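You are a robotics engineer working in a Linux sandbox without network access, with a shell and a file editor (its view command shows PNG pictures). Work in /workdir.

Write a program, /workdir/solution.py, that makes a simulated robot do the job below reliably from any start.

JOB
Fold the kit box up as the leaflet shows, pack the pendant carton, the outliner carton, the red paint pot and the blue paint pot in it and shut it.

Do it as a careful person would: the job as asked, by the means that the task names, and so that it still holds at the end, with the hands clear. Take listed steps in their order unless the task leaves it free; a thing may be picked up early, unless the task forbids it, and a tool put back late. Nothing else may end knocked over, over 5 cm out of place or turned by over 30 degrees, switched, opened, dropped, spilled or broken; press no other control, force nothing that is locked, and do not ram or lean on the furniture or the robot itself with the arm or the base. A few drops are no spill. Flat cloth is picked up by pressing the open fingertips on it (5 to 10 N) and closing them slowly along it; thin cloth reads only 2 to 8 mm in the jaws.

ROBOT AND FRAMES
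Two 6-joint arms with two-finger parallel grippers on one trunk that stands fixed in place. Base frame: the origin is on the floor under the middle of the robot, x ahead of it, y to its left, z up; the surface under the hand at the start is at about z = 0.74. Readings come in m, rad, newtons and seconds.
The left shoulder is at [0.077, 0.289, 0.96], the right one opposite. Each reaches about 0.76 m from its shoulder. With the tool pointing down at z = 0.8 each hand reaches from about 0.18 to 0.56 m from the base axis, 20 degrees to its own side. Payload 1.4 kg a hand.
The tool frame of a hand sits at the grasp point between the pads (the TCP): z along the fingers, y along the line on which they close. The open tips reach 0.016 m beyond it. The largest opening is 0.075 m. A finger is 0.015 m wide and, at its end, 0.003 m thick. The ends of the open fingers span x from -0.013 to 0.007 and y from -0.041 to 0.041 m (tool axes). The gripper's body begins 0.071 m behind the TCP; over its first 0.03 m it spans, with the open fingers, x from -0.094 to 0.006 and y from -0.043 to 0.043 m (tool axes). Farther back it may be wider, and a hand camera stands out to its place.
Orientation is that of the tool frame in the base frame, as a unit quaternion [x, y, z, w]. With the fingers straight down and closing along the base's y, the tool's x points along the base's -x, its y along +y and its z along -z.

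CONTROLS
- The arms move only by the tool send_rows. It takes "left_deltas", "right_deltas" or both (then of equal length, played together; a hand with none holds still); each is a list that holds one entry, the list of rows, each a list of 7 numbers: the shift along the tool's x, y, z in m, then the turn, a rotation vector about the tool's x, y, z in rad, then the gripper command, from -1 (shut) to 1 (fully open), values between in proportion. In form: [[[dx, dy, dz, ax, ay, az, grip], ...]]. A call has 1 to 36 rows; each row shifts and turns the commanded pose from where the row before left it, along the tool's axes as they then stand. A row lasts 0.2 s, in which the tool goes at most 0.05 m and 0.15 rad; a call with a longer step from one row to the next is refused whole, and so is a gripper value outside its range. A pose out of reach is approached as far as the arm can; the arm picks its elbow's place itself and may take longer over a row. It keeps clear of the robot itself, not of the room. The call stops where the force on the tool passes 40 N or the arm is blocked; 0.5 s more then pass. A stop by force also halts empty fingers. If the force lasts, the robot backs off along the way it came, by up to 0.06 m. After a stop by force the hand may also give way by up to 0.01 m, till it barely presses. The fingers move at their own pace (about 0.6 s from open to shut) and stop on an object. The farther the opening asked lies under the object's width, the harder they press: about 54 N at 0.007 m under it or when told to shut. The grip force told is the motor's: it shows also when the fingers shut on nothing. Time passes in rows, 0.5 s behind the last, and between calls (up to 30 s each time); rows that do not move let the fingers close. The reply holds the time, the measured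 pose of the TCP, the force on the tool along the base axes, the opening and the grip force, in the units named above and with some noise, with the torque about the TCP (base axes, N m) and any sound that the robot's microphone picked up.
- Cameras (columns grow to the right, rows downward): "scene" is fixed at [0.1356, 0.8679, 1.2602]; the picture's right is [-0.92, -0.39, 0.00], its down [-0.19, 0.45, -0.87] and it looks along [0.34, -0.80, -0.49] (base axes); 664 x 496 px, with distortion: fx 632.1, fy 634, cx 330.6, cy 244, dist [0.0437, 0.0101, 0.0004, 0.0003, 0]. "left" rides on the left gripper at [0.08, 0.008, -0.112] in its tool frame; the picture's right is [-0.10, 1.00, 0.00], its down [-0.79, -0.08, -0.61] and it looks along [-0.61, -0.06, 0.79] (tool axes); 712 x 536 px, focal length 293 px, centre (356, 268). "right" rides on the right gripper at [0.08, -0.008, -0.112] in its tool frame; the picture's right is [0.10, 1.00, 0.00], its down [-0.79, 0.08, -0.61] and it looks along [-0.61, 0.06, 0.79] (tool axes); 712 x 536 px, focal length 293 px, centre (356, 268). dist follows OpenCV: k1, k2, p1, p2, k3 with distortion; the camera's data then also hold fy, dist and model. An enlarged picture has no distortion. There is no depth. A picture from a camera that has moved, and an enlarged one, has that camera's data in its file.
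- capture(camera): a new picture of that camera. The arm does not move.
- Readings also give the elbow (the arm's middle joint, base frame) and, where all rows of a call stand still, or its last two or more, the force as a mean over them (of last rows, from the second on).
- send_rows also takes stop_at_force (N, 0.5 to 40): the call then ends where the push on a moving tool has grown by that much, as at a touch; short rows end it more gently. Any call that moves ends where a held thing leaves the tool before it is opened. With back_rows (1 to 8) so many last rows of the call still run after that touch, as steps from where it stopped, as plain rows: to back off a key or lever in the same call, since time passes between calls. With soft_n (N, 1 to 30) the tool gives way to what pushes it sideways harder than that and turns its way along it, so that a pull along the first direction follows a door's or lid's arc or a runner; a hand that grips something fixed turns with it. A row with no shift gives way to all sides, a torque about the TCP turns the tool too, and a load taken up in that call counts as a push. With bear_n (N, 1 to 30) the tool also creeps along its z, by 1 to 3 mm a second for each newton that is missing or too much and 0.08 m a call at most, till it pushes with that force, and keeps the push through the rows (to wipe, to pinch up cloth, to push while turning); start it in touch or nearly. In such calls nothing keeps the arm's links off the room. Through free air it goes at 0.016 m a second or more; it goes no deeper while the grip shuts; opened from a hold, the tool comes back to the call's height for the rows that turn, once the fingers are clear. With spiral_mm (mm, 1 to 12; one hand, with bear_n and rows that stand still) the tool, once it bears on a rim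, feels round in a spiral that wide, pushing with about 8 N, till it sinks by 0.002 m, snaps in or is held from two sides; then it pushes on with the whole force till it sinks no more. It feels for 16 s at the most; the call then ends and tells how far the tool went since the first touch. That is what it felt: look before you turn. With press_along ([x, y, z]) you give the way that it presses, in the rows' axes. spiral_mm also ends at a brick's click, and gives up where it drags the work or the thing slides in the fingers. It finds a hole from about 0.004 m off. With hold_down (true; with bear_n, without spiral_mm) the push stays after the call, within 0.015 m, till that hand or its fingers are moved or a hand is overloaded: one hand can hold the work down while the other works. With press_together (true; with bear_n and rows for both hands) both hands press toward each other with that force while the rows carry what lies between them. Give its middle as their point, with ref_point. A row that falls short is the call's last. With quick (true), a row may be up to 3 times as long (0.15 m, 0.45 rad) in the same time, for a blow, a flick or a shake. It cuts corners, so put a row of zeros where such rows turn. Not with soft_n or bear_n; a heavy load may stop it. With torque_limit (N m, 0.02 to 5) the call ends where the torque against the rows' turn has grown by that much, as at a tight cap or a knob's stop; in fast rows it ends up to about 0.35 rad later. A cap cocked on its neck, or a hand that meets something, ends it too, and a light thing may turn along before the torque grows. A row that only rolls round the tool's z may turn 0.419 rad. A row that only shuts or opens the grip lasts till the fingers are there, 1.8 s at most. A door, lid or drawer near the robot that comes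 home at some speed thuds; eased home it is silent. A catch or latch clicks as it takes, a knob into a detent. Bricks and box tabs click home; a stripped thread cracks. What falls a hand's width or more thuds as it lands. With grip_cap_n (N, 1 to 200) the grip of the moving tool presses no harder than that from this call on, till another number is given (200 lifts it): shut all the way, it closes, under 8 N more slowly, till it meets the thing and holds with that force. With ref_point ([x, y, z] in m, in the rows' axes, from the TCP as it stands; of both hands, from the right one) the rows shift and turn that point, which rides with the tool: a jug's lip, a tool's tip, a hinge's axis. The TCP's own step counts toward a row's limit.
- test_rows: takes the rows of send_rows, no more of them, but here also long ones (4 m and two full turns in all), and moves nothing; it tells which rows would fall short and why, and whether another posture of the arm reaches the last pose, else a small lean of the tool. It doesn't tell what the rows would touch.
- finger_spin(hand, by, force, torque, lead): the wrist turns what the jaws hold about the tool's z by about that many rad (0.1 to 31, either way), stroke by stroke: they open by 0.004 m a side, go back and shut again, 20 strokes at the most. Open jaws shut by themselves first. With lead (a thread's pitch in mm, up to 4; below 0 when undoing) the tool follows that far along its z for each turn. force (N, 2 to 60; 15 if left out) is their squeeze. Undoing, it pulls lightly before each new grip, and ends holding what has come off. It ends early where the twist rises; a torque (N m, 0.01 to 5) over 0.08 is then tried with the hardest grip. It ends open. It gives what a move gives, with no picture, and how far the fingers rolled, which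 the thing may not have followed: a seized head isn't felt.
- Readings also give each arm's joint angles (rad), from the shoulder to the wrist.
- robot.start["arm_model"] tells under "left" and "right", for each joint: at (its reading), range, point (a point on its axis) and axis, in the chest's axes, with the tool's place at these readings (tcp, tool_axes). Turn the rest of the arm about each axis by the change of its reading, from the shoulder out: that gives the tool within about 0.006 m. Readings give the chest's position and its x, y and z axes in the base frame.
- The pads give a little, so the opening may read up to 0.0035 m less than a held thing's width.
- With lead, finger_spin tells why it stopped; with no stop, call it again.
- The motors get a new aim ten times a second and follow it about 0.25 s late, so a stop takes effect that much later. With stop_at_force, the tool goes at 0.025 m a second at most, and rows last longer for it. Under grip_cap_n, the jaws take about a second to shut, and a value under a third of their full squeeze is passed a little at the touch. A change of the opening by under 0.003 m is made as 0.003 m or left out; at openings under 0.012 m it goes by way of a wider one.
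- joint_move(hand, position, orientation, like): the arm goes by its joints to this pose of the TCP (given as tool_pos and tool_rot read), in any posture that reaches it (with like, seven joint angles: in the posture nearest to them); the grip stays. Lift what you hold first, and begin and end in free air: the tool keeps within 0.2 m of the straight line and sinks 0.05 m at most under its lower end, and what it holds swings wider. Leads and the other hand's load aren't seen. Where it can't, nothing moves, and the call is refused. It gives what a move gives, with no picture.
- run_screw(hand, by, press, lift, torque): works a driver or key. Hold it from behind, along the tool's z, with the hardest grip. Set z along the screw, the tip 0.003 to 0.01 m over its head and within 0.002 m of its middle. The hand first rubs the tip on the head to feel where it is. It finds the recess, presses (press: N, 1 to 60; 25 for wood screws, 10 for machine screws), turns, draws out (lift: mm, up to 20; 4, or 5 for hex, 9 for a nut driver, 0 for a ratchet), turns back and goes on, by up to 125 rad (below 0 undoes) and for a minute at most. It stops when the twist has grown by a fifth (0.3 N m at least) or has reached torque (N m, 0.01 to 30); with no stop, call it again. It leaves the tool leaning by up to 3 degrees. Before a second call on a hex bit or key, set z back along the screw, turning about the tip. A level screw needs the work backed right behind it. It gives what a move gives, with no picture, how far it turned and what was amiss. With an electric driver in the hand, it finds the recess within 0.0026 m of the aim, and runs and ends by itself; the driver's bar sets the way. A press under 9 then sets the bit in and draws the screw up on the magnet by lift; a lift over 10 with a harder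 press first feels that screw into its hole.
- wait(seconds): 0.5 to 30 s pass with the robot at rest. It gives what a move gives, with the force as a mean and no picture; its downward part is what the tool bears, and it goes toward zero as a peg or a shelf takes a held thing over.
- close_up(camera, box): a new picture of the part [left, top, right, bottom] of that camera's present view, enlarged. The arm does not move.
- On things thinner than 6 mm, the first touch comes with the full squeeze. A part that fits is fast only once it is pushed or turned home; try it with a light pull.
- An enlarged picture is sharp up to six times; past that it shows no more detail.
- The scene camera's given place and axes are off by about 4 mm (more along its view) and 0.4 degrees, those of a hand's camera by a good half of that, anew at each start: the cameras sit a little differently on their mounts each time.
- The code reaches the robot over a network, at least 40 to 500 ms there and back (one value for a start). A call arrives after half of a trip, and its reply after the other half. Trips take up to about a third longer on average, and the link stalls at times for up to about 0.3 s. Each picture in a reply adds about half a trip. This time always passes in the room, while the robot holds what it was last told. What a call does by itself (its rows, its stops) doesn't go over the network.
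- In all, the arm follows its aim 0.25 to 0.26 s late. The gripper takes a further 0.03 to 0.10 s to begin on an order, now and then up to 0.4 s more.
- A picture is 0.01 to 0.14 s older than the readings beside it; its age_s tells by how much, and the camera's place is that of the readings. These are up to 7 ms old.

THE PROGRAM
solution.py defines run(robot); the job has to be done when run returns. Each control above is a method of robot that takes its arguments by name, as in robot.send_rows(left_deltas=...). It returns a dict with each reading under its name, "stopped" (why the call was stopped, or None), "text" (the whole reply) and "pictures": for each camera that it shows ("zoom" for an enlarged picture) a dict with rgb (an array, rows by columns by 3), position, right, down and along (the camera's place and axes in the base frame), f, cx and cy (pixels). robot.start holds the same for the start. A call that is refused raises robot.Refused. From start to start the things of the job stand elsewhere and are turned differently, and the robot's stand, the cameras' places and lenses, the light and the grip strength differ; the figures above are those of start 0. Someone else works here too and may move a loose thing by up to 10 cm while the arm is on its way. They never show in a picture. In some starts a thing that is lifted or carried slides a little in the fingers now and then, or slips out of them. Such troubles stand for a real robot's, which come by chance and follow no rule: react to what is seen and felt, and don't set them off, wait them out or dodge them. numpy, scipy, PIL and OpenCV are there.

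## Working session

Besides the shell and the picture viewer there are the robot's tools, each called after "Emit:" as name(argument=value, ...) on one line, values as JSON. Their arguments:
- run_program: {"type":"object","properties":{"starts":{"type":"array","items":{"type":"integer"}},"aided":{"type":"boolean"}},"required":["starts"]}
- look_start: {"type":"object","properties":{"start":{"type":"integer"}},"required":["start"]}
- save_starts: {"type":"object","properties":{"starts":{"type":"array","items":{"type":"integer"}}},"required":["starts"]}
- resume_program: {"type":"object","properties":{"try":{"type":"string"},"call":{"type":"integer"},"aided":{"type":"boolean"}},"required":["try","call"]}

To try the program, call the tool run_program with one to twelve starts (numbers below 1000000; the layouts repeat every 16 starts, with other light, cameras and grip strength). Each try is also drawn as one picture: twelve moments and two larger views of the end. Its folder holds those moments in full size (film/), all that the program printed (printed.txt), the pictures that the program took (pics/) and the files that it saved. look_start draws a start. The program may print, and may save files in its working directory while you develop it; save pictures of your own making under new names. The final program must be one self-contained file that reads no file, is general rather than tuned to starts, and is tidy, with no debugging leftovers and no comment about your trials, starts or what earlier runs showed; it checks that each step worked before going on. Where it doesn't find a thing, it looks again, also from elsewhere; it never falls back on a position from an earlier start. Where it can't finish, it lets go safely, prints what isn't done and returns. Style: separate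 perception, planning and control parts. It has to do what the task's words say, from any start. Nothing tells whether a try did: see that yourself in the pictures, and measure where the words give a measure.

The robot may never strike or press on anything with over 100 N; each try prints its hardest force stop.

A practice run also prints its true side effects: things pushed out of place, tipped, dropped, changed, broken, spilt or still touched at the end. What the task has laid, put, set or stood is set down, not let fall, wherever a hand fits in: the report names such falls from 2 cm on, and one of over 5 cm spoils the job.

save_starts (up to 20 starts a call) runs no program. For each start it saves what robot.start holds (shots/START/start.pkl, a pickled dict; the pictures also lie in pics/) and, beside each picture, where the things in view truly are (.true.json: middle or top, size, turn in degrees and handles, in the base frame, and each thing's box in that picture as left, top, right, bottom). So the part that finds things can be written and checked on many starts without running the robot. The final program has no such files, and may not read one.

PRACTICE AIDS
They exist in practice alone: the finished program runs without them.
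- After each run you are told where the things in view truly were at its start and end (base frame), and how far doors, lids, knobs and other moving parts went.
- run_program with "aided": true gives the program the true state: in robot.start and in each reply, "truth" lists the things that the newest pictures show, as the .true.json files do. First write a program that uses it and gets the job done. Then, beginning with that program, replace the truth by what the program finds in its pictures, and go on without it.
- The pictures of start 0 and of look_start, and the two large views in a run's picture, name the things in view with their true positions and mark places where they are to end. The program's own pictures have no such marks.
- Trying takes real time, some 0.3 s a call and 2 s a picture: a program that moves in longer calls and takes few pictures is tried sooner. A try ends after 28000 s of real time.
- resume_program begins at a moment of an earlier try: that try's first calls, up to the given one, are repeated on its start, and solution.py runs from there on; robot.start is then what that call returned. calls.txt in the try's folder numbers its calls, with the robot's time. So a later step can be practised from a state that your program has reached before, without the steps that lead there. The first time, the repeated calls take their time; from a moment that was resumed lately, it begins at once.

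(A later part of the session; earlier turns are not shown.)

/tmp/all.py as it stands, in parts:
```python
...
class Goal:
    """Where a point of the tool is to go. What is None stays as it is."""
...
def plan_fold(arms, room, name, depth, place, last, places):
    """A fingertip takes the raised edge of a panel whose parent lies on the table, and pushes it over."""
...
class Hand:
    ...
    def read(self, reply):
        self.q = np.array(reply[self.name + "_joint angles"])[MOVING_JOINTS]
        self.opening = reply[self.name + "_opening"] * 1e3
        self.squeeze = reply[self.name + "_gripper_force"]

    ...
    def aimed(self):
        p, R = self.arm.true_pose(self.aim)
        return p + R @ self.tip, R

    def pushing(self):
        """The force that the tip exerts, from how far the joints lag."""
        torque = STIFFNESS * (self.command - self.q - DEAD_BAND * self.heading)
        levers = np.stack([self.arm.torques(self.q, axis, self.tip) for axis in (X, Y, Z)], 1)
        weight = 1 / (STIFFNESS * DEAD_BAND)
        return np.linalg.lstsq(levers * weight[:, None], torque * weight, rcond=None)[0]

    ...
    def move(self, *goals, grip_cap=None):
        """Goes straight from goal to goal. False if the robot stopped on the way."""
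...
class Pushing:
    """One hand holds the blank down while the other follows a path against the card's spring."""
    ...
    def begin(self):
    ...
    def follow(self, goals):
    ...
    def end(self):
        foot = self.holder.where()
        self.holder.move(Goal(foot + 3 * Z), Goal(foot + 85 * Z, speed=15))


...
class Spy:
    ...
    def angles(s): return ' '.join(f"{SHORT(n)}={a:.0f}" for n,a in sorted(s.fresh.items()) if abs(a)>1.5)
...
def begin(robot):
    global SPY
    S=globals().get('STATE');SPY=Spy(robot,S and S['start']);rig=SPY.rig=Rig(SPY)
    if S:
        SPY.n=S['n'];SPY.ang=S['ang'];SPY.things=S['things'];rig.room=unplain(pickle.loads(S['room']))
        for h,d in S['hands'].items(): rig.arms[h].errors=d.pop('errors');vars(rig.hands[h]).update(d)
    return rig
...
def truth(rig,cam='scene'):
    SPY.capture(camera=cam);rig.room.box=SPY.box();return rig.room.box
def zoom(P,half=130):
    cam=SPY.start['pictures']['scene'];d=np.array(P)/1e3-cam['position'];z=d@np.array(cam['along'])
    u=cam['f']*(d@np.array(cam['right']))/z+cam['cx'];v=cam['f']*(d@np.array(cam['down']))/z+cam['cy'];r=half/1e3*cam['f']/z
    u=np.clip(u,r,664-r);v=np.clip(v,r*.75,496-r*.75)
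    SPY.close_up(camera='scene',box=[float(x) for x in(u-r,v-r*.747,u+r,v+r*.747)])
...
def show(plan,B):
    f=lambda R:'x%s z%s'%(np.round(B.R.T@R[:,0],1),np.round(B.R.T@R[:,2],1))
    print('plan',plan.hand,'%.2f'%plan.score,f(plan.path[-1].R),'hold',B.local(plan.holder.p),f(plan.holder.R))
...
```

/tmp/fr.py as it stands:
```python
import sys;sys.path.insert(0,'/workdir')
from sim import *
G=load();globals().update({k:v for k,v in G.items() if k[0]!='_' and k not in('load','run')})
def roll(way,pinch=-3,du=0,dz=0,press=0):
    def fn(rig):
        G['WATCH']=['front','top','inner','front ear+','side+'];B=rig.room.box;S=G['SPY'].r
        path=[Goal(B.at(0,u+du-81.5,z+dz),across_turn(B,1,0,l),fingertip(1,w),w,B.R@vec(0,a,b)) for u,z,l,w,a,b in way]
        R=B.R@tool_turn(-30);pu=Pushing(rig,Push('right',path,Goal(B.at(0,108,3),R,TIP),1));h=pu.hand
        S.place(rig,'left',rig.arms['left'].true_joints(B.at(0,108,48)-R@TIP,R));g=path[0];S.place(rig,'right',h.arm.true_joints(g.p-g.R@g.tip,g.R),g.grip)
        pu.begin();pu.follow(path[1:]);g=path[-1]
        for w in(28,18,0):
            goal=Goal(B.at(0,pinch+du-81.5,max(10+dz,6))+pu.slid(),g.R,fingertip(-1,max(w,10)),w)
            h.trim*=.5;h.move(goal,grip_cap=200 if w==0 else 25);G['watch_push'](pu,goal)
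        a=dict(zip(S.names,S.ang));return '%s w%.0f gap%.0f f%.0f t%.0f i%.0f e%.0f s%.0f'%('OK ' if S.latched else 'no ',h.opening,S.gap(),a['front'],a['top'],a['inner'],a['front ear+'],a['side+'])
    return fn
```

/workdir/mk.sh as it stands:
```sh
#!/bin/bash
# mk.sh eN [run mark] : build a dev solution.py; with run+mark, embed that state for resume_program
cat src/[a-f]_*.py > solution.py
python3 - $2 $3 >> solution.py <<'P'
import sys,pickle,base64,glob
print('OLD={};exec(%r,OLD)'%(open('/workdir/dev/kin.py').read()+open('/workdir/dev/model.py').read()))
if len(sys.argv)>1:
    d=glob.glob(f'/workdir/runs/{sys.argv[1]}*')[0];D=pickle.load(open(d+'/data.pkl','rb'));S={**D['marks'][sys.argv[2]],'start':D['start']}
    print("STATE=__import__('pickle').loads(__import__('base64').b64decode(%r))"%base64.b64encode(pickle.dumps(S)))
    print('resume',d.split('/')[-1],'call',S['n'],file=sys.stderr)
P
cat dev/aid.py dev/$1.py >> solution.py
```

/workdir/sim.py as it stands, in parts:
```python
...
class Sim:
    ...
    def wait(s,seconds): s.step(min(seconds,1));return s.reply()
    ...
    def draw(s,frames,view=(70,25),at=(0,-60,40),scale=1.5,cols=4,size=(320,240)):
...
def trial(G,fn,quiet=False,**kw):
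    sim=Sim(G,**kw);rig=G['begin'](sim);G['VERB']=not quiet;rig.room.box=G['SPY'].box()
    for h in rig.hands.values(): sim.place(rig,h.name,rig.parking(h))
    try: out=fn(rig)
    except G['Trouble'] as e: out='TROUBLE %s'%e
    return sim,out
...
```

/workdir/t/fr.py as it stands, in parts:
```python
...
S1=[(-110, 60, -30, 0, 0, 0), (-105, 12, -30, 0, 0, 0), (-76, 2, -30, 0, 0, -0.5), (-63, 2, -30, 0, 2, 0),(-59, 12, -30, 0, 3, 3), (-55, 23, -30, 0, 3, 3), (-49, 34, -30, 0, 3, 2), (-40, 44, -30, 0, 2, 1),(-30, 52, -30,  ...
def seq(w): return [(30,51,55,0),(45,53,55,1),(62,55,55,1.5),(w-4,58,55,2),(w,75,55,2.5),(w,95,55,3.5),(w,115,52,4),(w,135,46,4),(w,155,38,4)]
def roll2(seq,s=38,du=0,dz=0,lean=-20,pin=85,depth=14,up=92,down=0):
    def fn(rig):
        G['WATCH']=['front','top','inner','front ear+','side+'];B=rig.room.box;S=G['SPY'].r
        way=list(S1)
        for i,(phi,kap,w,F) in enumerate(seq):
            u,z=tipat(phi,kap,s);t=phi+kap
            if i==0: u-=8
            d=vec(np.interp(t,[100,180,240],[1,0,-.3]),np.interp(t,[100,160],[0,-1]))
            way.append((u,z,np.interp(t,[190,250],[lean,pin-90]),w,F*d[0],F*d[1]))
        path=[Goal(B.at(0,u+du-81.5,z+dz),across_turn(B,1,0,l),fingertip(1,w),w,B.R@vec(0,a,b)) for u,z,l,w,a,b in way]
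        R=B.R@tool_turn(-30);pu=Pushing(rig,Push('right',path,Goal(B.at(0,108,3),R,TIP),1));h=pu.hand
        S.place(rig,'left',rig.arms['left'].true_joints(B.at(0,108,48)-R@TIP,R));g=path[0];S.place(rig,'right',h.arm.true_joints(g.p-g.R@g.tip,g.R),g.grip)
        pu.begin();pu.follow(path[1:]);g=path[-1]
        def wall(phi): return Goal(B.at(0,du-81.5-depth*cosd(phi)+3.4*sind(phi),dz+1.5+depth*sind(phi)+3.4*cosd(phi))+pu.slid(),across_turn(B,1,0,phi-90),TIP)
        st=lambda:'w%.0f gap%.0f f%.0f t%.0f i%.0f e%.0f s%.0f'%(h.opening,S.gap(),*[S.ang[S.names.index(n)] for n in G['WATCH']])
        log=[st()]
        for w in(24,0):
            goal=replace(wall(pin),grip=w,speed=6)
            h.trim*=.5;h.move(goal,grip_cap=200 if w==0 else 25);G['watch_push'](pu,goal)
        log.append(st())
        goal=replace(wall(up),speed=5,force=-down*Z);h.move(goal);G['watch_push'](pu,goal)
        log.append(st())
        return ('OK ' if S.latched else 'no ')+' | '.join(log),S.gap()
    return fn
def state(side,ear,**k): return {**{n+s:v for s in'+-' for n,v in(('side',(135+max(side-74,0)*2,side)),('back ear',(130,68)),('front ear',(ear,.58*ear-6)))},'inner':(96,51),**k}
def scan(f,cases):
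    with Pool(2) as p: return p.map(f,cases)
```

```bash
cd /workdir/t; python3 - <<'E'
s=open('fr.py').read()
s=s.replace("way=list(S1)","way=[(-85, 66, -25, 30, 0, 0)]").replace("(ear,.58*ear-6)))},'inner':(96,51)","(ear,max(62,.58*ear-6))))},'front':(69,32),'inner':(96,51)")
open('fr.py','w').write(s)
E
cat > t2.py <<'E'
from fr import *
def f(c):
    side,ear,w,mu=c
    return trial(G,roll2(seq(w)),quiet=True,state=state(side,ear),mu=mu)[1]
W=(70,76,82,88,94)
for mu in(.35,.55):
  for side in(67,78):
    for ear in(70,90,130):
        r=scan(f,[(side,ear,w,mu) for w in W]);print(mu,side,ear,['%3.0f'%x[1] for x in r],r[2][0])
E
time python3 t2.py
```

```text
0.35 67 70 [' 82', ' 86', ' 86', ' 91', '  7'] no w39 gap75 f99 t8 i76 e143 s73 | w1 gap85 f104 t6 i60 e135 s65 | w0 gap86 f104 t6 i59 e134 s64
0.35 67 90 [' 84', ' 85', ' 87', ' 91', ' 91'] no w38 gap76 f99 t8 i75 e141 s73 | w0 gap86 f104 t6 i58 e133 s64 | w0 gap87 f104 t6 i58 e133 s64
0.35 67 130 [' 80', ' 82', ' 84', ' 86', ' 85'] no w38 gap74 f97 t7 i79 e131 s76 | w0 gap84 f99 t6 i62 e122 s70 | w-0 gap84 f99 t6 i62 e121 s70
0.35 78 70 [' 80', ' 83', ' 85', ' 85', ' 86'] no w38 gap74 f98 t7 i78 e138 s75 | w-0 gap85 f101 t7 i60 e126 s69 | w-0 gap85 f101 t6 i60 e125 s69
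0.35 78 90 [' 81', ' 84', ' 85', ' 85', ' 86'] no w39 gap75 f98 t7 i77 e136 s75 | w-0 gap85 f101 t7 i61 e125 s70 | w-0 gap85 f100 t6 i61 e124 s69
0.35 78 130 ['  4', '  4', '  4', '  4', '  4'] no w38 gap29 f90 t13 i131 e90 s87 | w10 gap5 f90 t47 i129 e90 s89 | w8 gap4 f91 t50 i129 e90 s89
0.55 67 70 [' 89', ' 91', ' 91', ' 91', ' 62'] no w39 gap77 f103 t7 i73 e145 s65 | w1 gap90 f117 t4 i50 e139 s47 | w0 gap91 f124 t4 i48 e141 s38
0.55 67 90 [' 85', ' 85', ' 86', ' 89', ' 84'] no w39 gap78 f102 t7 i71 e142 s69 | w1 gap85 f104 t7 i59 e136 s65 | w0 gap86 f104 t6 i59 e134 s64
0.55 67 130 [' 83', ' 83', ' 83', ' 84', ' 85'] no w38 gap77 f99 t8 i73 e133 s73 | w1 gap83 f100 t8 i63 e127 s71 | w-0 gap83 f100 t7 i63 e124 s70
0.55 78 70 [' 84', ' 84', ' 86', ' 88', '  7'] no w39 gap77 f101 t8 i73 e145 s69 | w1 gap85 f104 t7 i59 e135 s66 | w0 gap86 f104 t7 i59 e134 s65
0.55 78 90 [' 83', ' 84', ' 84', ' 84', ' 85'] no w39 gap77 f100 t8 i73 e138 s72 | w1 gap83 f101 t8 i62 e129 s70 | w-0 gap84 f100 t7 i62 e126 s69
0.55 78 130 [' 75', ' 76', ' 76', ' 75', ' 76'] no w38 gap74 f97 t8 i77 e124 s77 | w1 gap77 f94 t10 i71 e109 s78 | w-0 gap76 f92 t11 i72 e100 s78
real	1m4.529s
user	1m47.030s
sys	0m0.429s
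```

```bash
cd /workdir/t; cat > t1.py <<'E'
from fr import *
sim,out=trial(G,roll2(seq(82)),state=state(78,130),mu=.55);print(out)
sim.draw(sim.film[1:9],view=(30,30),at=(0,-80,45),scale=1.6)
E
python3 t1.py | head -10
```

```text
  [   0 -150   69] e [ 0  0 -1] F [0 0 0] sl [0 0] [0 0] front=31 top=0 inner=48 fe+=69 s+=76
  [   0 -122   82] e [0 1 0] F [0 1 0] sl [0 0] [0 0] front=43 top=3 inner=55 fe+=70 s+=74
  [  0 -95  90] e [ 0 -1  1] F [0 1 0] sl [0 0] [0 0] front=55 top=5 inner=61 fe+=75 s+=70
  [  0 -69  89] e [ 0 -4 -2] F [ 0  2 -1] sl [0 0] [0 0] front=68 top=6 inner=67 fe+=80 s+=68
  [  0 -56  79] e [ 0 -4 -1] F [ 0  2 -2] sl [0 0] [0 0] front=77 top=7 inner=70 fe+=88 s+=67
  [  0 -52  66] e [0 3 7] F [ 0  1 -4] sl [0 0] [0 0] front=86 top=6 inner=71 fe+=102 s+=68
  [  0 -53  53] e [ 1 13 13] F [ 1  0 -7] sl [0 0] [0 0] front=95 top=6 inner=72 fe+=118 s+=72
  [  0 -58  40] e [ 2 19 22] F [  1  -1 -13] sl [0 0] [0 0] front=97 top=7 inner=74 fe+=123 s+=75
  [  0 -67  31] e [ 3 24 29] F [  2  -3 -19] sl [0 0] [0 0] front=97 top=8 inner=77 fe+=124 s+=77
  [  0 -79  16] e [ 4 17 40] F [  1   0 -20] sl [0 0] [0 0] front=97 top=2 inner=86 fe+=125 s+=79
```

View /tmp/m.png

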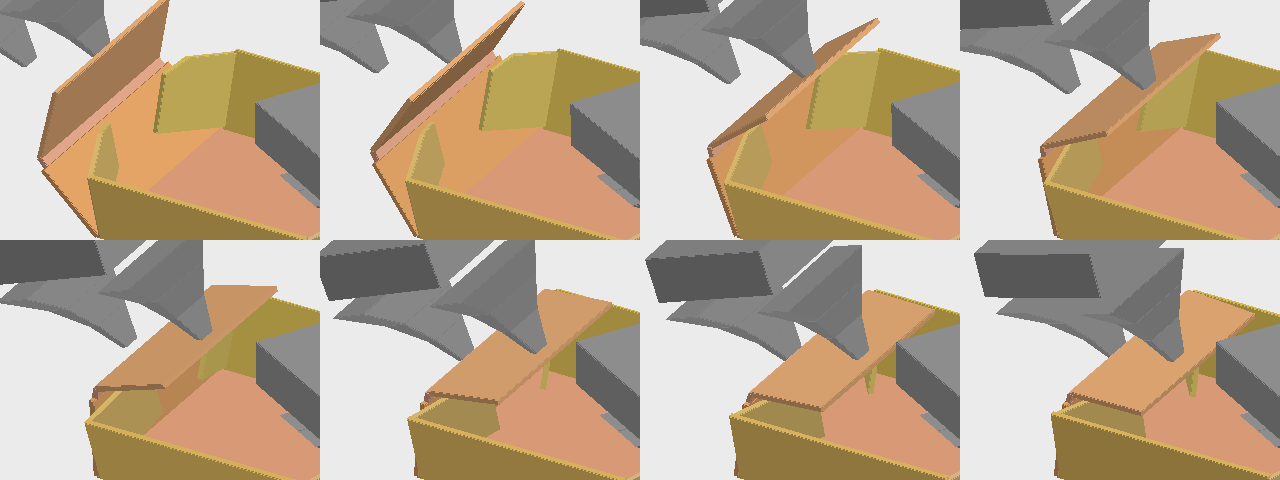

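```bash
cd /workdir; cat > dev/e14.py <<'E'
def main(rig):
    global WATCH,VERB
    VERB=False
    import time
    for name,s,holds in(('side+',1,(0,30,60,120)),('side-',-1,(0,0,0,0,0))):
        WATCH=[name];B=truth(rig)
        plans=[plan_fold(rig.arms,rig.room,name,53,pl,138,[(x*s,y) for y in(60*e,108*e) for x in(0,-35,35)]) for e in(1,-1) for pl in(0,-30*e)]
        plan=max(plans,key=lambda p:p.score);show(plan,B)
        pu=Pushing(rig,plan);pu.begin()
        def ang(): zoom(B.origin,150);return SPY.fresh.get(name,-1)
        for i,T in enumerate(holds):
            pu.follow(plan.path[1 if i==0 else -6:-3]);a=ang();F=pu.hand.pushing()
            for k in range(T//30): SPY.wait(seconds=30)
            pu.follow(plan.path[-3:-1]);pu.hand.move(Goal(pu.hand.aimed()[0]+15*s*B.R[:,0]));b=ang();SPY.wait(seconds=20)
            print(name,'hold',T,'max %.1f rest %.1f later %.1f'%(a,b,ang()),F)
        pu.follow(plan.path[-1:]);pu.end()
        truth(rig);print(SPY.angles())
E
./mk.sh e14 019 side-
```

```text
resume 019_start9 call 221
```

Emit:
resume_program(try="019_start9", call=221, aided=true)

```text
start 9: the program ran to its end; ended at 757 s after 129 calls; force stops 0; side effects: none; picture: runs/026_start9/film.png
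truly, at the start (base frame, m): kit box middle [0.352, 0.036, 0.741], turned 2.0 degrees; pendant carton middle [0.513, -0.124, 0.75], turned -108.0 degrees; kit box inside top [0.352, 0.038, 0.743], turned 2.0 degrees; outliner carton middle [0.46, -0.248, 0.75], turned 120.0 degrees; red paint pot middle [0.482, -0.34, 0.752], turned 46.0 degrees; blue paint pot middle [0.301, -0.224, 0.752], turned -71.0 degrees; kit box left side middle [0.249, 0.033, 0.741], turned to -0.0 degrees (shut 90.0, open 0.0); kit box left front ear middle [0.252, -0.075, 0.741], turned to -0.0 degrees (shut 90.0, open 0.0); kit box front wall middle [0.355, -0.072, 0.741], turned to -0.0 degrees (shut 90.0, open 0.0); kit box left back ear middle [0.246, 0.14, 0.741], turned to 0.0 degrees (shut 90.0, open 0.0); kit box back wall middle [0.348, 0.144, 0.741], turned to -0.0 degrees (shut 90.0, open 0.0); kit box wall top middle [0.356, -0.102, 0.741], turned to -0.0 degrees (shut 90.0, open 0.0); kit box inner wall middle [0.357, -0.132, 0.741], turned to -0.0 degrees (shut 90.0, open 0.0); kit box right side middle [0.455, 0.039, 0.741], turned to -0.0 degrees (shut 90.0, open 0.0); kit box right front ear middle [0.458, -0.068, 0.741], turned to -0.0 degrees (shut 90.0, open 0.0); kit box right back ear middle [0.451, 0.147, 0.741], turned to 0.0 degrees (shut 90.0, open 0.0)
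truly, at the end (base frame, m): kit box middle [0.366, 0.033, 0.742], turned 4.0 degrees; pendant carton middle [0.513, -0.124, 0.75], turned -108.0 degrees; kit box inside top [0.365, 0.034, 0.743], turned 4.0 degrees; red paint pot middle [0.482, -0.34, 0.752], turned 46.0 degrees; blue paint pot middle [0.301, -0.224, 0.752], turned -71.0 degrees; kit box left side middle [0.284, 0.027, 0.768], turned to 78.8 degrees (shut 90.0, open 0.0); kit box back wall middle [0.358, 0.141, 0.741], turned to -0.0 degrees (shut 90.0, open 0.0); kit box right back ear middle [0.439, 0.146, 0.768], turned to -1.0 degrees (shut 90.0, open 0.0); kit box left back ear middle [0.276, 0.134, 0.767], turned to -1.2 degrees (shut 90.0, open 0.0); kit box left front ear middle [0.291, -0.08, 0.767], turned to -1.2 degrees (shut 90.0, open 0.0); kit box lid middle [0.351, 0.244, 0.742], turned to 0.0 degrees (shut 90.0, open 0.0); kit box right side middle [0.446, 0.038, 0.768], turned to 80.7 degrees (shut 90.0, open 0.0); kit box front wall middle [0.373, -0.075, 0.742], turned to 0.1 degrees (shut 90.0, open 0.0); kit box left lid wing middle [0.259, 0.241, 0.742], turned to 0.1 degrees (shut 90.0, open 0.0); kit box right lid wing middle [0.443, 0.253, 0.742], turned to 0.1 degrees (shut 90.0, open 0.0); kit box wall top middle [0.375, -0.105, 0.742], turned to -0.1 degrees (shut 90.0, open 0.0)
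truly, parts that move: kit box left side turns from 90 (shut) to 0 (open) degrees: -0 at the start, -0 to 136.4 on the way, 78.8 at the end; kit box left front ear turns from 90 (shut) to 0 (open) degrees: -0 at the start, -1.9 to 0.1 on the way, -1.2 at the end; kit box front wall turns from 90 (shut) to 0 (open) degrees: -0 at the start, -0 to 0.3 on the way, 0.1 at the end; kit box left back ear turns from 90 (shut) to 0 (open) degrees: 0 at the start, -2.2 to 0 on the way, -1.2 at the end; kit box back wall turns from 90 (shut) to 0 (open) degrees: -0 at the start, -0 to 1.5 on the way, -0 at the end; kit box wall top turns from 90 (shut) to 0 (open) degrees: -0 at the start, -0.1 to -0 on the way, -0.1 at the end; kit box inner wall turns from 90 (shut) to 0 (open) degrees: -0 at the start, -0.1 to -0 on the way, -0.1 at the end; kit box right side turns from 90 (shut) to 0 (open) degrees: -0 at the start, -0 to 135.8 on the way, 80.7 at the end
plan left 0.90 x[-1.   0.3 -0. ] z[-0.  -0.2 -1. ] hold [-35. -60.   3.] x[-0.5  0.9  0. ] z[ 0.  0. -1.]
side+ hold 0 max 134.6 rest 70.8 later 70.8 [-2.4 -1.  -0.7]
side+ hold 30 max 135.3 rest 80.8 later 80.8 [-1.8 -1.2 -2.8]
side+ hold 60 max 135.0 rest 80.8 later 80.8 [-1.9 -1.4 -1.4]
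side+ hold 120 max 135.7 rest 80.8 later 80.8 [-1.7 -1.7 -3.2]
s+=81 s-=50
plan right 0.81 x[-0.  -0.9 -0.5] z[ 0.2  0.5 -0.9] hold [ -0. 108.   3.] x[-0.4  0.9  0. ] z[ 0.  0. -1.]
side- hold 0 max 134.0 rest 68.4 later 68.3 [ 2.2 -1.6 -1.8]
side- hold 0 max 136.2 rest 73.3 later 73.3 [ 0.9 -0.2 -1.9]
side- hold 0 max 136.3 rest 75.9 later 75.9 [ 1.1 -0.6 -2. ]
side- hold 0 max 136.2 rest 77.6 later 77.6 [ 0.5 -0.4 -1.8]
side- hold 0 max 136.4 rest 78.8 later 78.8 [ 0.5 -0.7 -1.5]
s+=81 s-=79
```

```bash
cd /workdir
cd t; python3 - <<'E'
s=open('fr.py').read()
i=s.index('def state');j=s.index('def scan')
s=s[:i]+"""mxfor=lambda r:(r+7*.876)/(.52+.48*.1236)
def state(side,ear,smax=80.8,**k): return {**{n+s:v for s in'+-' for n,v in(('side',(mxfor(smax),side)),('back ear',(130,68)),('front ear',(mxfor(ear),ear)))},'front':(69,32),'inner':(96,51),**k}
"""+s[j:]
open('fr.py','w').write(s)
E
cat > t2.py <<'E'
from fr import *
def f(c):
    side,ear,w,mu=c
    return trial(G,roll2(seq(w)),quiet=True,state=state(side,ear),mu=mu)[1]
W=(64,70,76,82,88,94)
for mu in(.45,.65):
  for side in(74,80):
    for ear in(76,82,88,94):
        r=scan(f,[(side,ear,w,mu) for w in W]);print(mu,side,ear,['%3.0f'%x[1] for x in r],r[2][0])
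E
time python3 t2.py
```

```text
SOUND A click.
0.45 74 76 [' 71', ' 63', ' 62', ' 23', '  3', '  4'] no w39 gap70 f94 t8 i84 e120 s80 | w24 gap65 f93 t-5 i103 e118 s84 | w14 gap62 f92 t3 i99 e117 s86
0.45 74 82 [' 62', ' 61', ' 47', '  4', '  4', '  4'] no w39 gap69 f93 t8 i86 e118 s81 | w24 gap63 f92 t-7 i107 e115 s85 | w11 gap47 f91 t-0 i122 e103 s92
0.45 74 88 [' 61', ' 62', ' 60', '  4', '  4', '  4'] no w39 gap68 f93 t8 i86 e121 s82 | w25 gap63 f92 t-7 i106 e118 s85 | w17 gap60 f91 t-1 i106 e116 s87
0.45 74 94 [' 62', ' 61', ' 62', ' 45', '  4', '  4'] no w39 gap67 f92 t9 i87 e126 s83 | w26 gap63 f92 t-7 i107 e124 s86 | w19 gap62 f91 t-1 i104 e123 s88
0.45 80 76 [' 50', ' 37', ' 22', '  4', '  4', '  4'] no w39 gap67 f92 t9 i87 e117 s82 | w13 gap41 f91 t-7 i135 e99 s92 | w9 gap22 f91 t2 i148 e91 s92
0.45 80 82 [' 26', '  4', '  4', '  4', '  4', '  4'] no w38 gap22 f90 t13 i139 e90 s91 | w10 gap5 f91 t46 i131 e90 s91 | w8 gap4 f91 t51 i128 e90 s91
0.45 80 88 [' 49', ' 48', '  4', '  4', '  4', '  4'] no w38 gap44 f84 t11 i115 e97 s92 | w9 gap5 f90 t47 i128 e90 s89 | w8 gap4 f91 t52 i127 e90 s89
0.45 80 94 [' 57', ' 56', ' 50', '  4', '  4', '  4'] no w38 gap53 f85 t11 i104 e111 s92 | w28 gap51 f90 t-9 i124 e109 s92 | w24 gap50 f91 t-2 i120 e108 s92
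0.65 74 76 [' 73', ' 71', ' 73', ' 63', ' 61', ' 59'] no w39 gap71 f94 t8 i82 e121 s79 | w23 gap67 f94 t-4 i99 e121 s83 | w0 gap73 f90 t9 i79 e91 s84
0.65 74 82 [' 63', ' 62', ' 61', ' 24', ' 20', ' 11'] no w39 gap69 f93 t8 i85 e119 s81 | w24 gap64 f93 t-6 i104 e116 s84 | w15 gap61 f91 t1 i102 e115 s86
0.65 74 88 [' 61', ' 62', ' 61', ' 24', ' 14', '  4'] no w39 gap69 f93 t8 i86 e121 s81 | w25 gap64 f93 t-6 i105 e119 s85 | w17 gap61 f91 t0 i103 e117 s87
0.65 74 94 [' 62', ' 62', ' 62', ' 59', ' 23', ' 17'] no w39 gap67 f93 t9 i87 e126 s83 | w26 gap64 f92 t-7 i106 e125 s86 | w18 gap62 f91 t0 i102 e124 s87
0.65 80 76 [' 60', ' 59', ' 57', ' 17', '  5', '  4'] no w39 gap68 f93 t9 i87 e117 s82 | w24 gap61 f92 t-8 i110 e112 s86 | w18 gap57 f91 t-1 i110 e109 s88
0.65 80 82 [' 58', ' 55', ' 40', '  4', '  4', '  4'] no w39 gap64 f92 t8 i92 e114 s84 | w17 gap45 f91 t-5 i128 e102 s92 | w14 gap40 f91 t-1 i130 e99 s92
0.65 80 88 [' 59', ' 57', ' 49', '  4', '  4', '  4'] no w39 gap63 f91 t8 i93 e116 s86 | w24 gap54 f91 t-8 i119 e110 s90 | w19 gap49 f91 t-2 i121 e106 s92
0.65 80 94 [' 60', ' 59', ' 55', ' 35', '  4', '  4'] no w39 gap63 f91 t8 i94 e123 s87 | w26 gap57 f91 t-8 i116 e118 s91 | w22 gap55 f91 t-3 i113 e117 s92
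real	1m52.650s
user	3m31.930s
sys	0m0.712s
```

```bash
cd /workdir/t; cat > t3.py <<'E'
from fr import *
def sq(w1,w2,pump=0,k0=51):
    a=[(30,k0,55,0),(50,k0+2,55,1),(70,k0+2,55,1.5),(w1-6,k0+2,55,2),(w1,k0+8,55,2.5),(w1,75,55,2.5),(w2,92,55,3.5)]
    if pump: a+=[(w1,58,55,2),(w1,75,55,2.5),(w2,92,55,3.5)]
    return a+[(w2,112,52,4),(90,135,46,4),(88,155,38,4)]
def f(c):
    (w1,w2,pump,s),k=c;r=np.random.default_rng(k)
    return trial(G,roll2(sq(w1,w2,pump),s=s,du=r.uniform(-4,4),dz=r.uniform(-3,3),pin=88),quiet=True,state=state(r.uniform(72,81),r.uniform(76,92)),mu=r.uniform(.45,.65),seed=k,err=1)[1]
for p in[(90,90,0,38),(98,94,0,38),(106,98,0,38),(98,94,1,38),(106,98,1,38),(98,98,0,30),(106,104,0,30),(106,104,1,30),(114,108,0,38)]:
    r=scan(f,[(p,k) for k in range(10)]);print(p,' '.join('%3.0f'%x[1] if len(x)==2 else ' TT' for x in r),r[0][0][:80],flush=True)
E
time python3 t3.py
```

```text
(90, 90, 0, 38)  61   4   4   4   4   4   4   4   4   4 no w39 gap70 f95 t7 i85 e117 s81 | w27 gap64 f93 t-5 i104 e113 s84 | w19 gap61 f
(98, 94, 0, 38)  59   4   4   4   4  75   4   4   4   4 no w39 gap69 f94 t7 i86 e118 s81 | w27 gap63 f92 t-6 i106 e113 s84 | w20 gap59 f
(106, 98, 0, 38)  60  45   4   4   4 106   4  43   4   4 no w39 gap69 f95 t7 i86 e118 s81 | w27 gap63 f92 t-5 i105 e113 s84 | w20 gap60 f
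(98, 94, 1, 38)  31   4   4   4   4  75 106   4   4   4 no w40 gap66 f93 t6 i91 e115 s83 | w25 gap57 f91 t-6 i114 e107 s87 | w11 gap31 f
(106, 98, 1, 38)  27   4   4 106   4 106   4  47   4   4 no w40 gap65 f93 t5 i93 e114 s83 | w25 gap55 f91 t-6 i116 e106 s88 | w10 gap27 f
(98, 98, 0, 30)  74   4   4   3   4   4   4   4   4   4 no w38 gap72 f95 t11 i78 e118 s79 | w12 gap67 f94 t8 i88 e116 s83 | w-0 gap74 f9
(106, 104, 0, 30)  74  45   4   4   4   4   4   4   4   4 no w38 gap73 f96 t10 i77 e122 s79 | w1 gap76 f94 t13 i70 e110 s79 | w1 gap74 f93
SOUND A click.
(106, 104, 1, 30)  62   4   4   3   4   4   4 106   4   4 no w39 gap69 f94 t7 i86 e121 s81 | w26 gap64 f93 t-6 i105 e118 s85 | w18 gap62 f
(114, 108, 0, 38)  62 106   4   4  43  48   4 106   4   4 no w40 gap69 f95 t6 i87 e122 s81 | w27 gap64 f93 t-5 i103 e118 s84 | w20 gap62 f
real	2m3.734s
user	3m42.384s
sys	0m0.377s
```

```bash
cd /workdir/t; cat > t4.py <<'E'
from fr import *
import fr
def sq(w1,w2,k0=55):
    return [(40,k0,55,0),(55,k0+2,55,1),(70,k0+2,55,1.5),(w1-6,k0+2,55,2),(w1,k0+8,55,2.5),(w1,75,55,2.5),(w2,92,55,3.5),(w2,112,52,4),(90,135,46,4),(88,155,38,4)]
CASES={'A':{'inner':(110,56)},'Alow':{'inner':(85,42)},'Ahigh':{'inner':(135,70)},'B':{'inner':(0,0),'top':(110,56)},'E':{'inner':(85,42),'top':(35,12)},'E2':{'inner':(60,28),'top':(60,28)}}
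def f(c):
    (case,s),k=c;r=np.random.default_rng(k)
    return trial(G,roll2(sq(91,91),s=s,du=r.uniform(-4,4),dz=r.uniform(-3,3),pin=88),quiet=True,state=state(r.uniform(77,81),r.uniform(80,90),front=(88,43),**CASES[case]),mu=r.uniform(.45,.65),seed=k,err=1)[1]
for p in[(c,36) for c in CASES]:
    r=scan(f,[(p,k) for k in range(10)]);print(p,' '.join('%3.0f'%x[1] if len(x)==2 else ' TT' for x in r),r[1][0],flush=True)
E
time python3 t4.py | grep -v SOUND
```

```text
('A', 36)   4   4   4   4   4   4   4   4   4   4 no w38 gap33 f90 t11 i128 e90 s92 | w8 gap4 f91 t51 i129 e90 s92 | w8 gap4 f91 t51 i129 e90 s91
('Alow', 36)   4   4   4   4   4   4   4   4   4   4 no w38 gap41 f90 t13 i117 e90 s92 | w8 gap4 f90 t52 i128 e90 s92 | w8 gap4 f91 t51 i129 e90 s92
('Ahigh', 36)  84  83  83  84  84  20   4  85  21  85 no w38 gap21 f26 t9 i152 e89 s92 | w0 gap83 f36 t0 i81 e90 s92 | w0 gap83 f36 t0 i81 e92 s92
('B', 36)  69   4   8   2   4   4   4   3  73   4 no w39 gap57 f86 t65 i47 e90 s92 | w8 gap4 f90 t57 i122 e90 s92 | w8 gap4 f90 t58 i122 e90 s92
('E', 36)   4   4   4   4   4   4   4   4   4   4 no w38 gap33 f89 t33 i107 e90 s92 | w8 gap4 f90 t52 i128 e90 s92 | w8 gap4 f91 t51 i128 e90 s91
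('E2', 36)   2   4   3   4   2   4   2   4   2   3 no w38 gap34 f86 t62 i79 e90 s92 | w8 gap4 f90 t57 i123 e90 s92 | w8 gap4 f91 t54 i125 e90 s91
real	1m7.688s
user	2m10.213s
sys	0m0.278s
```

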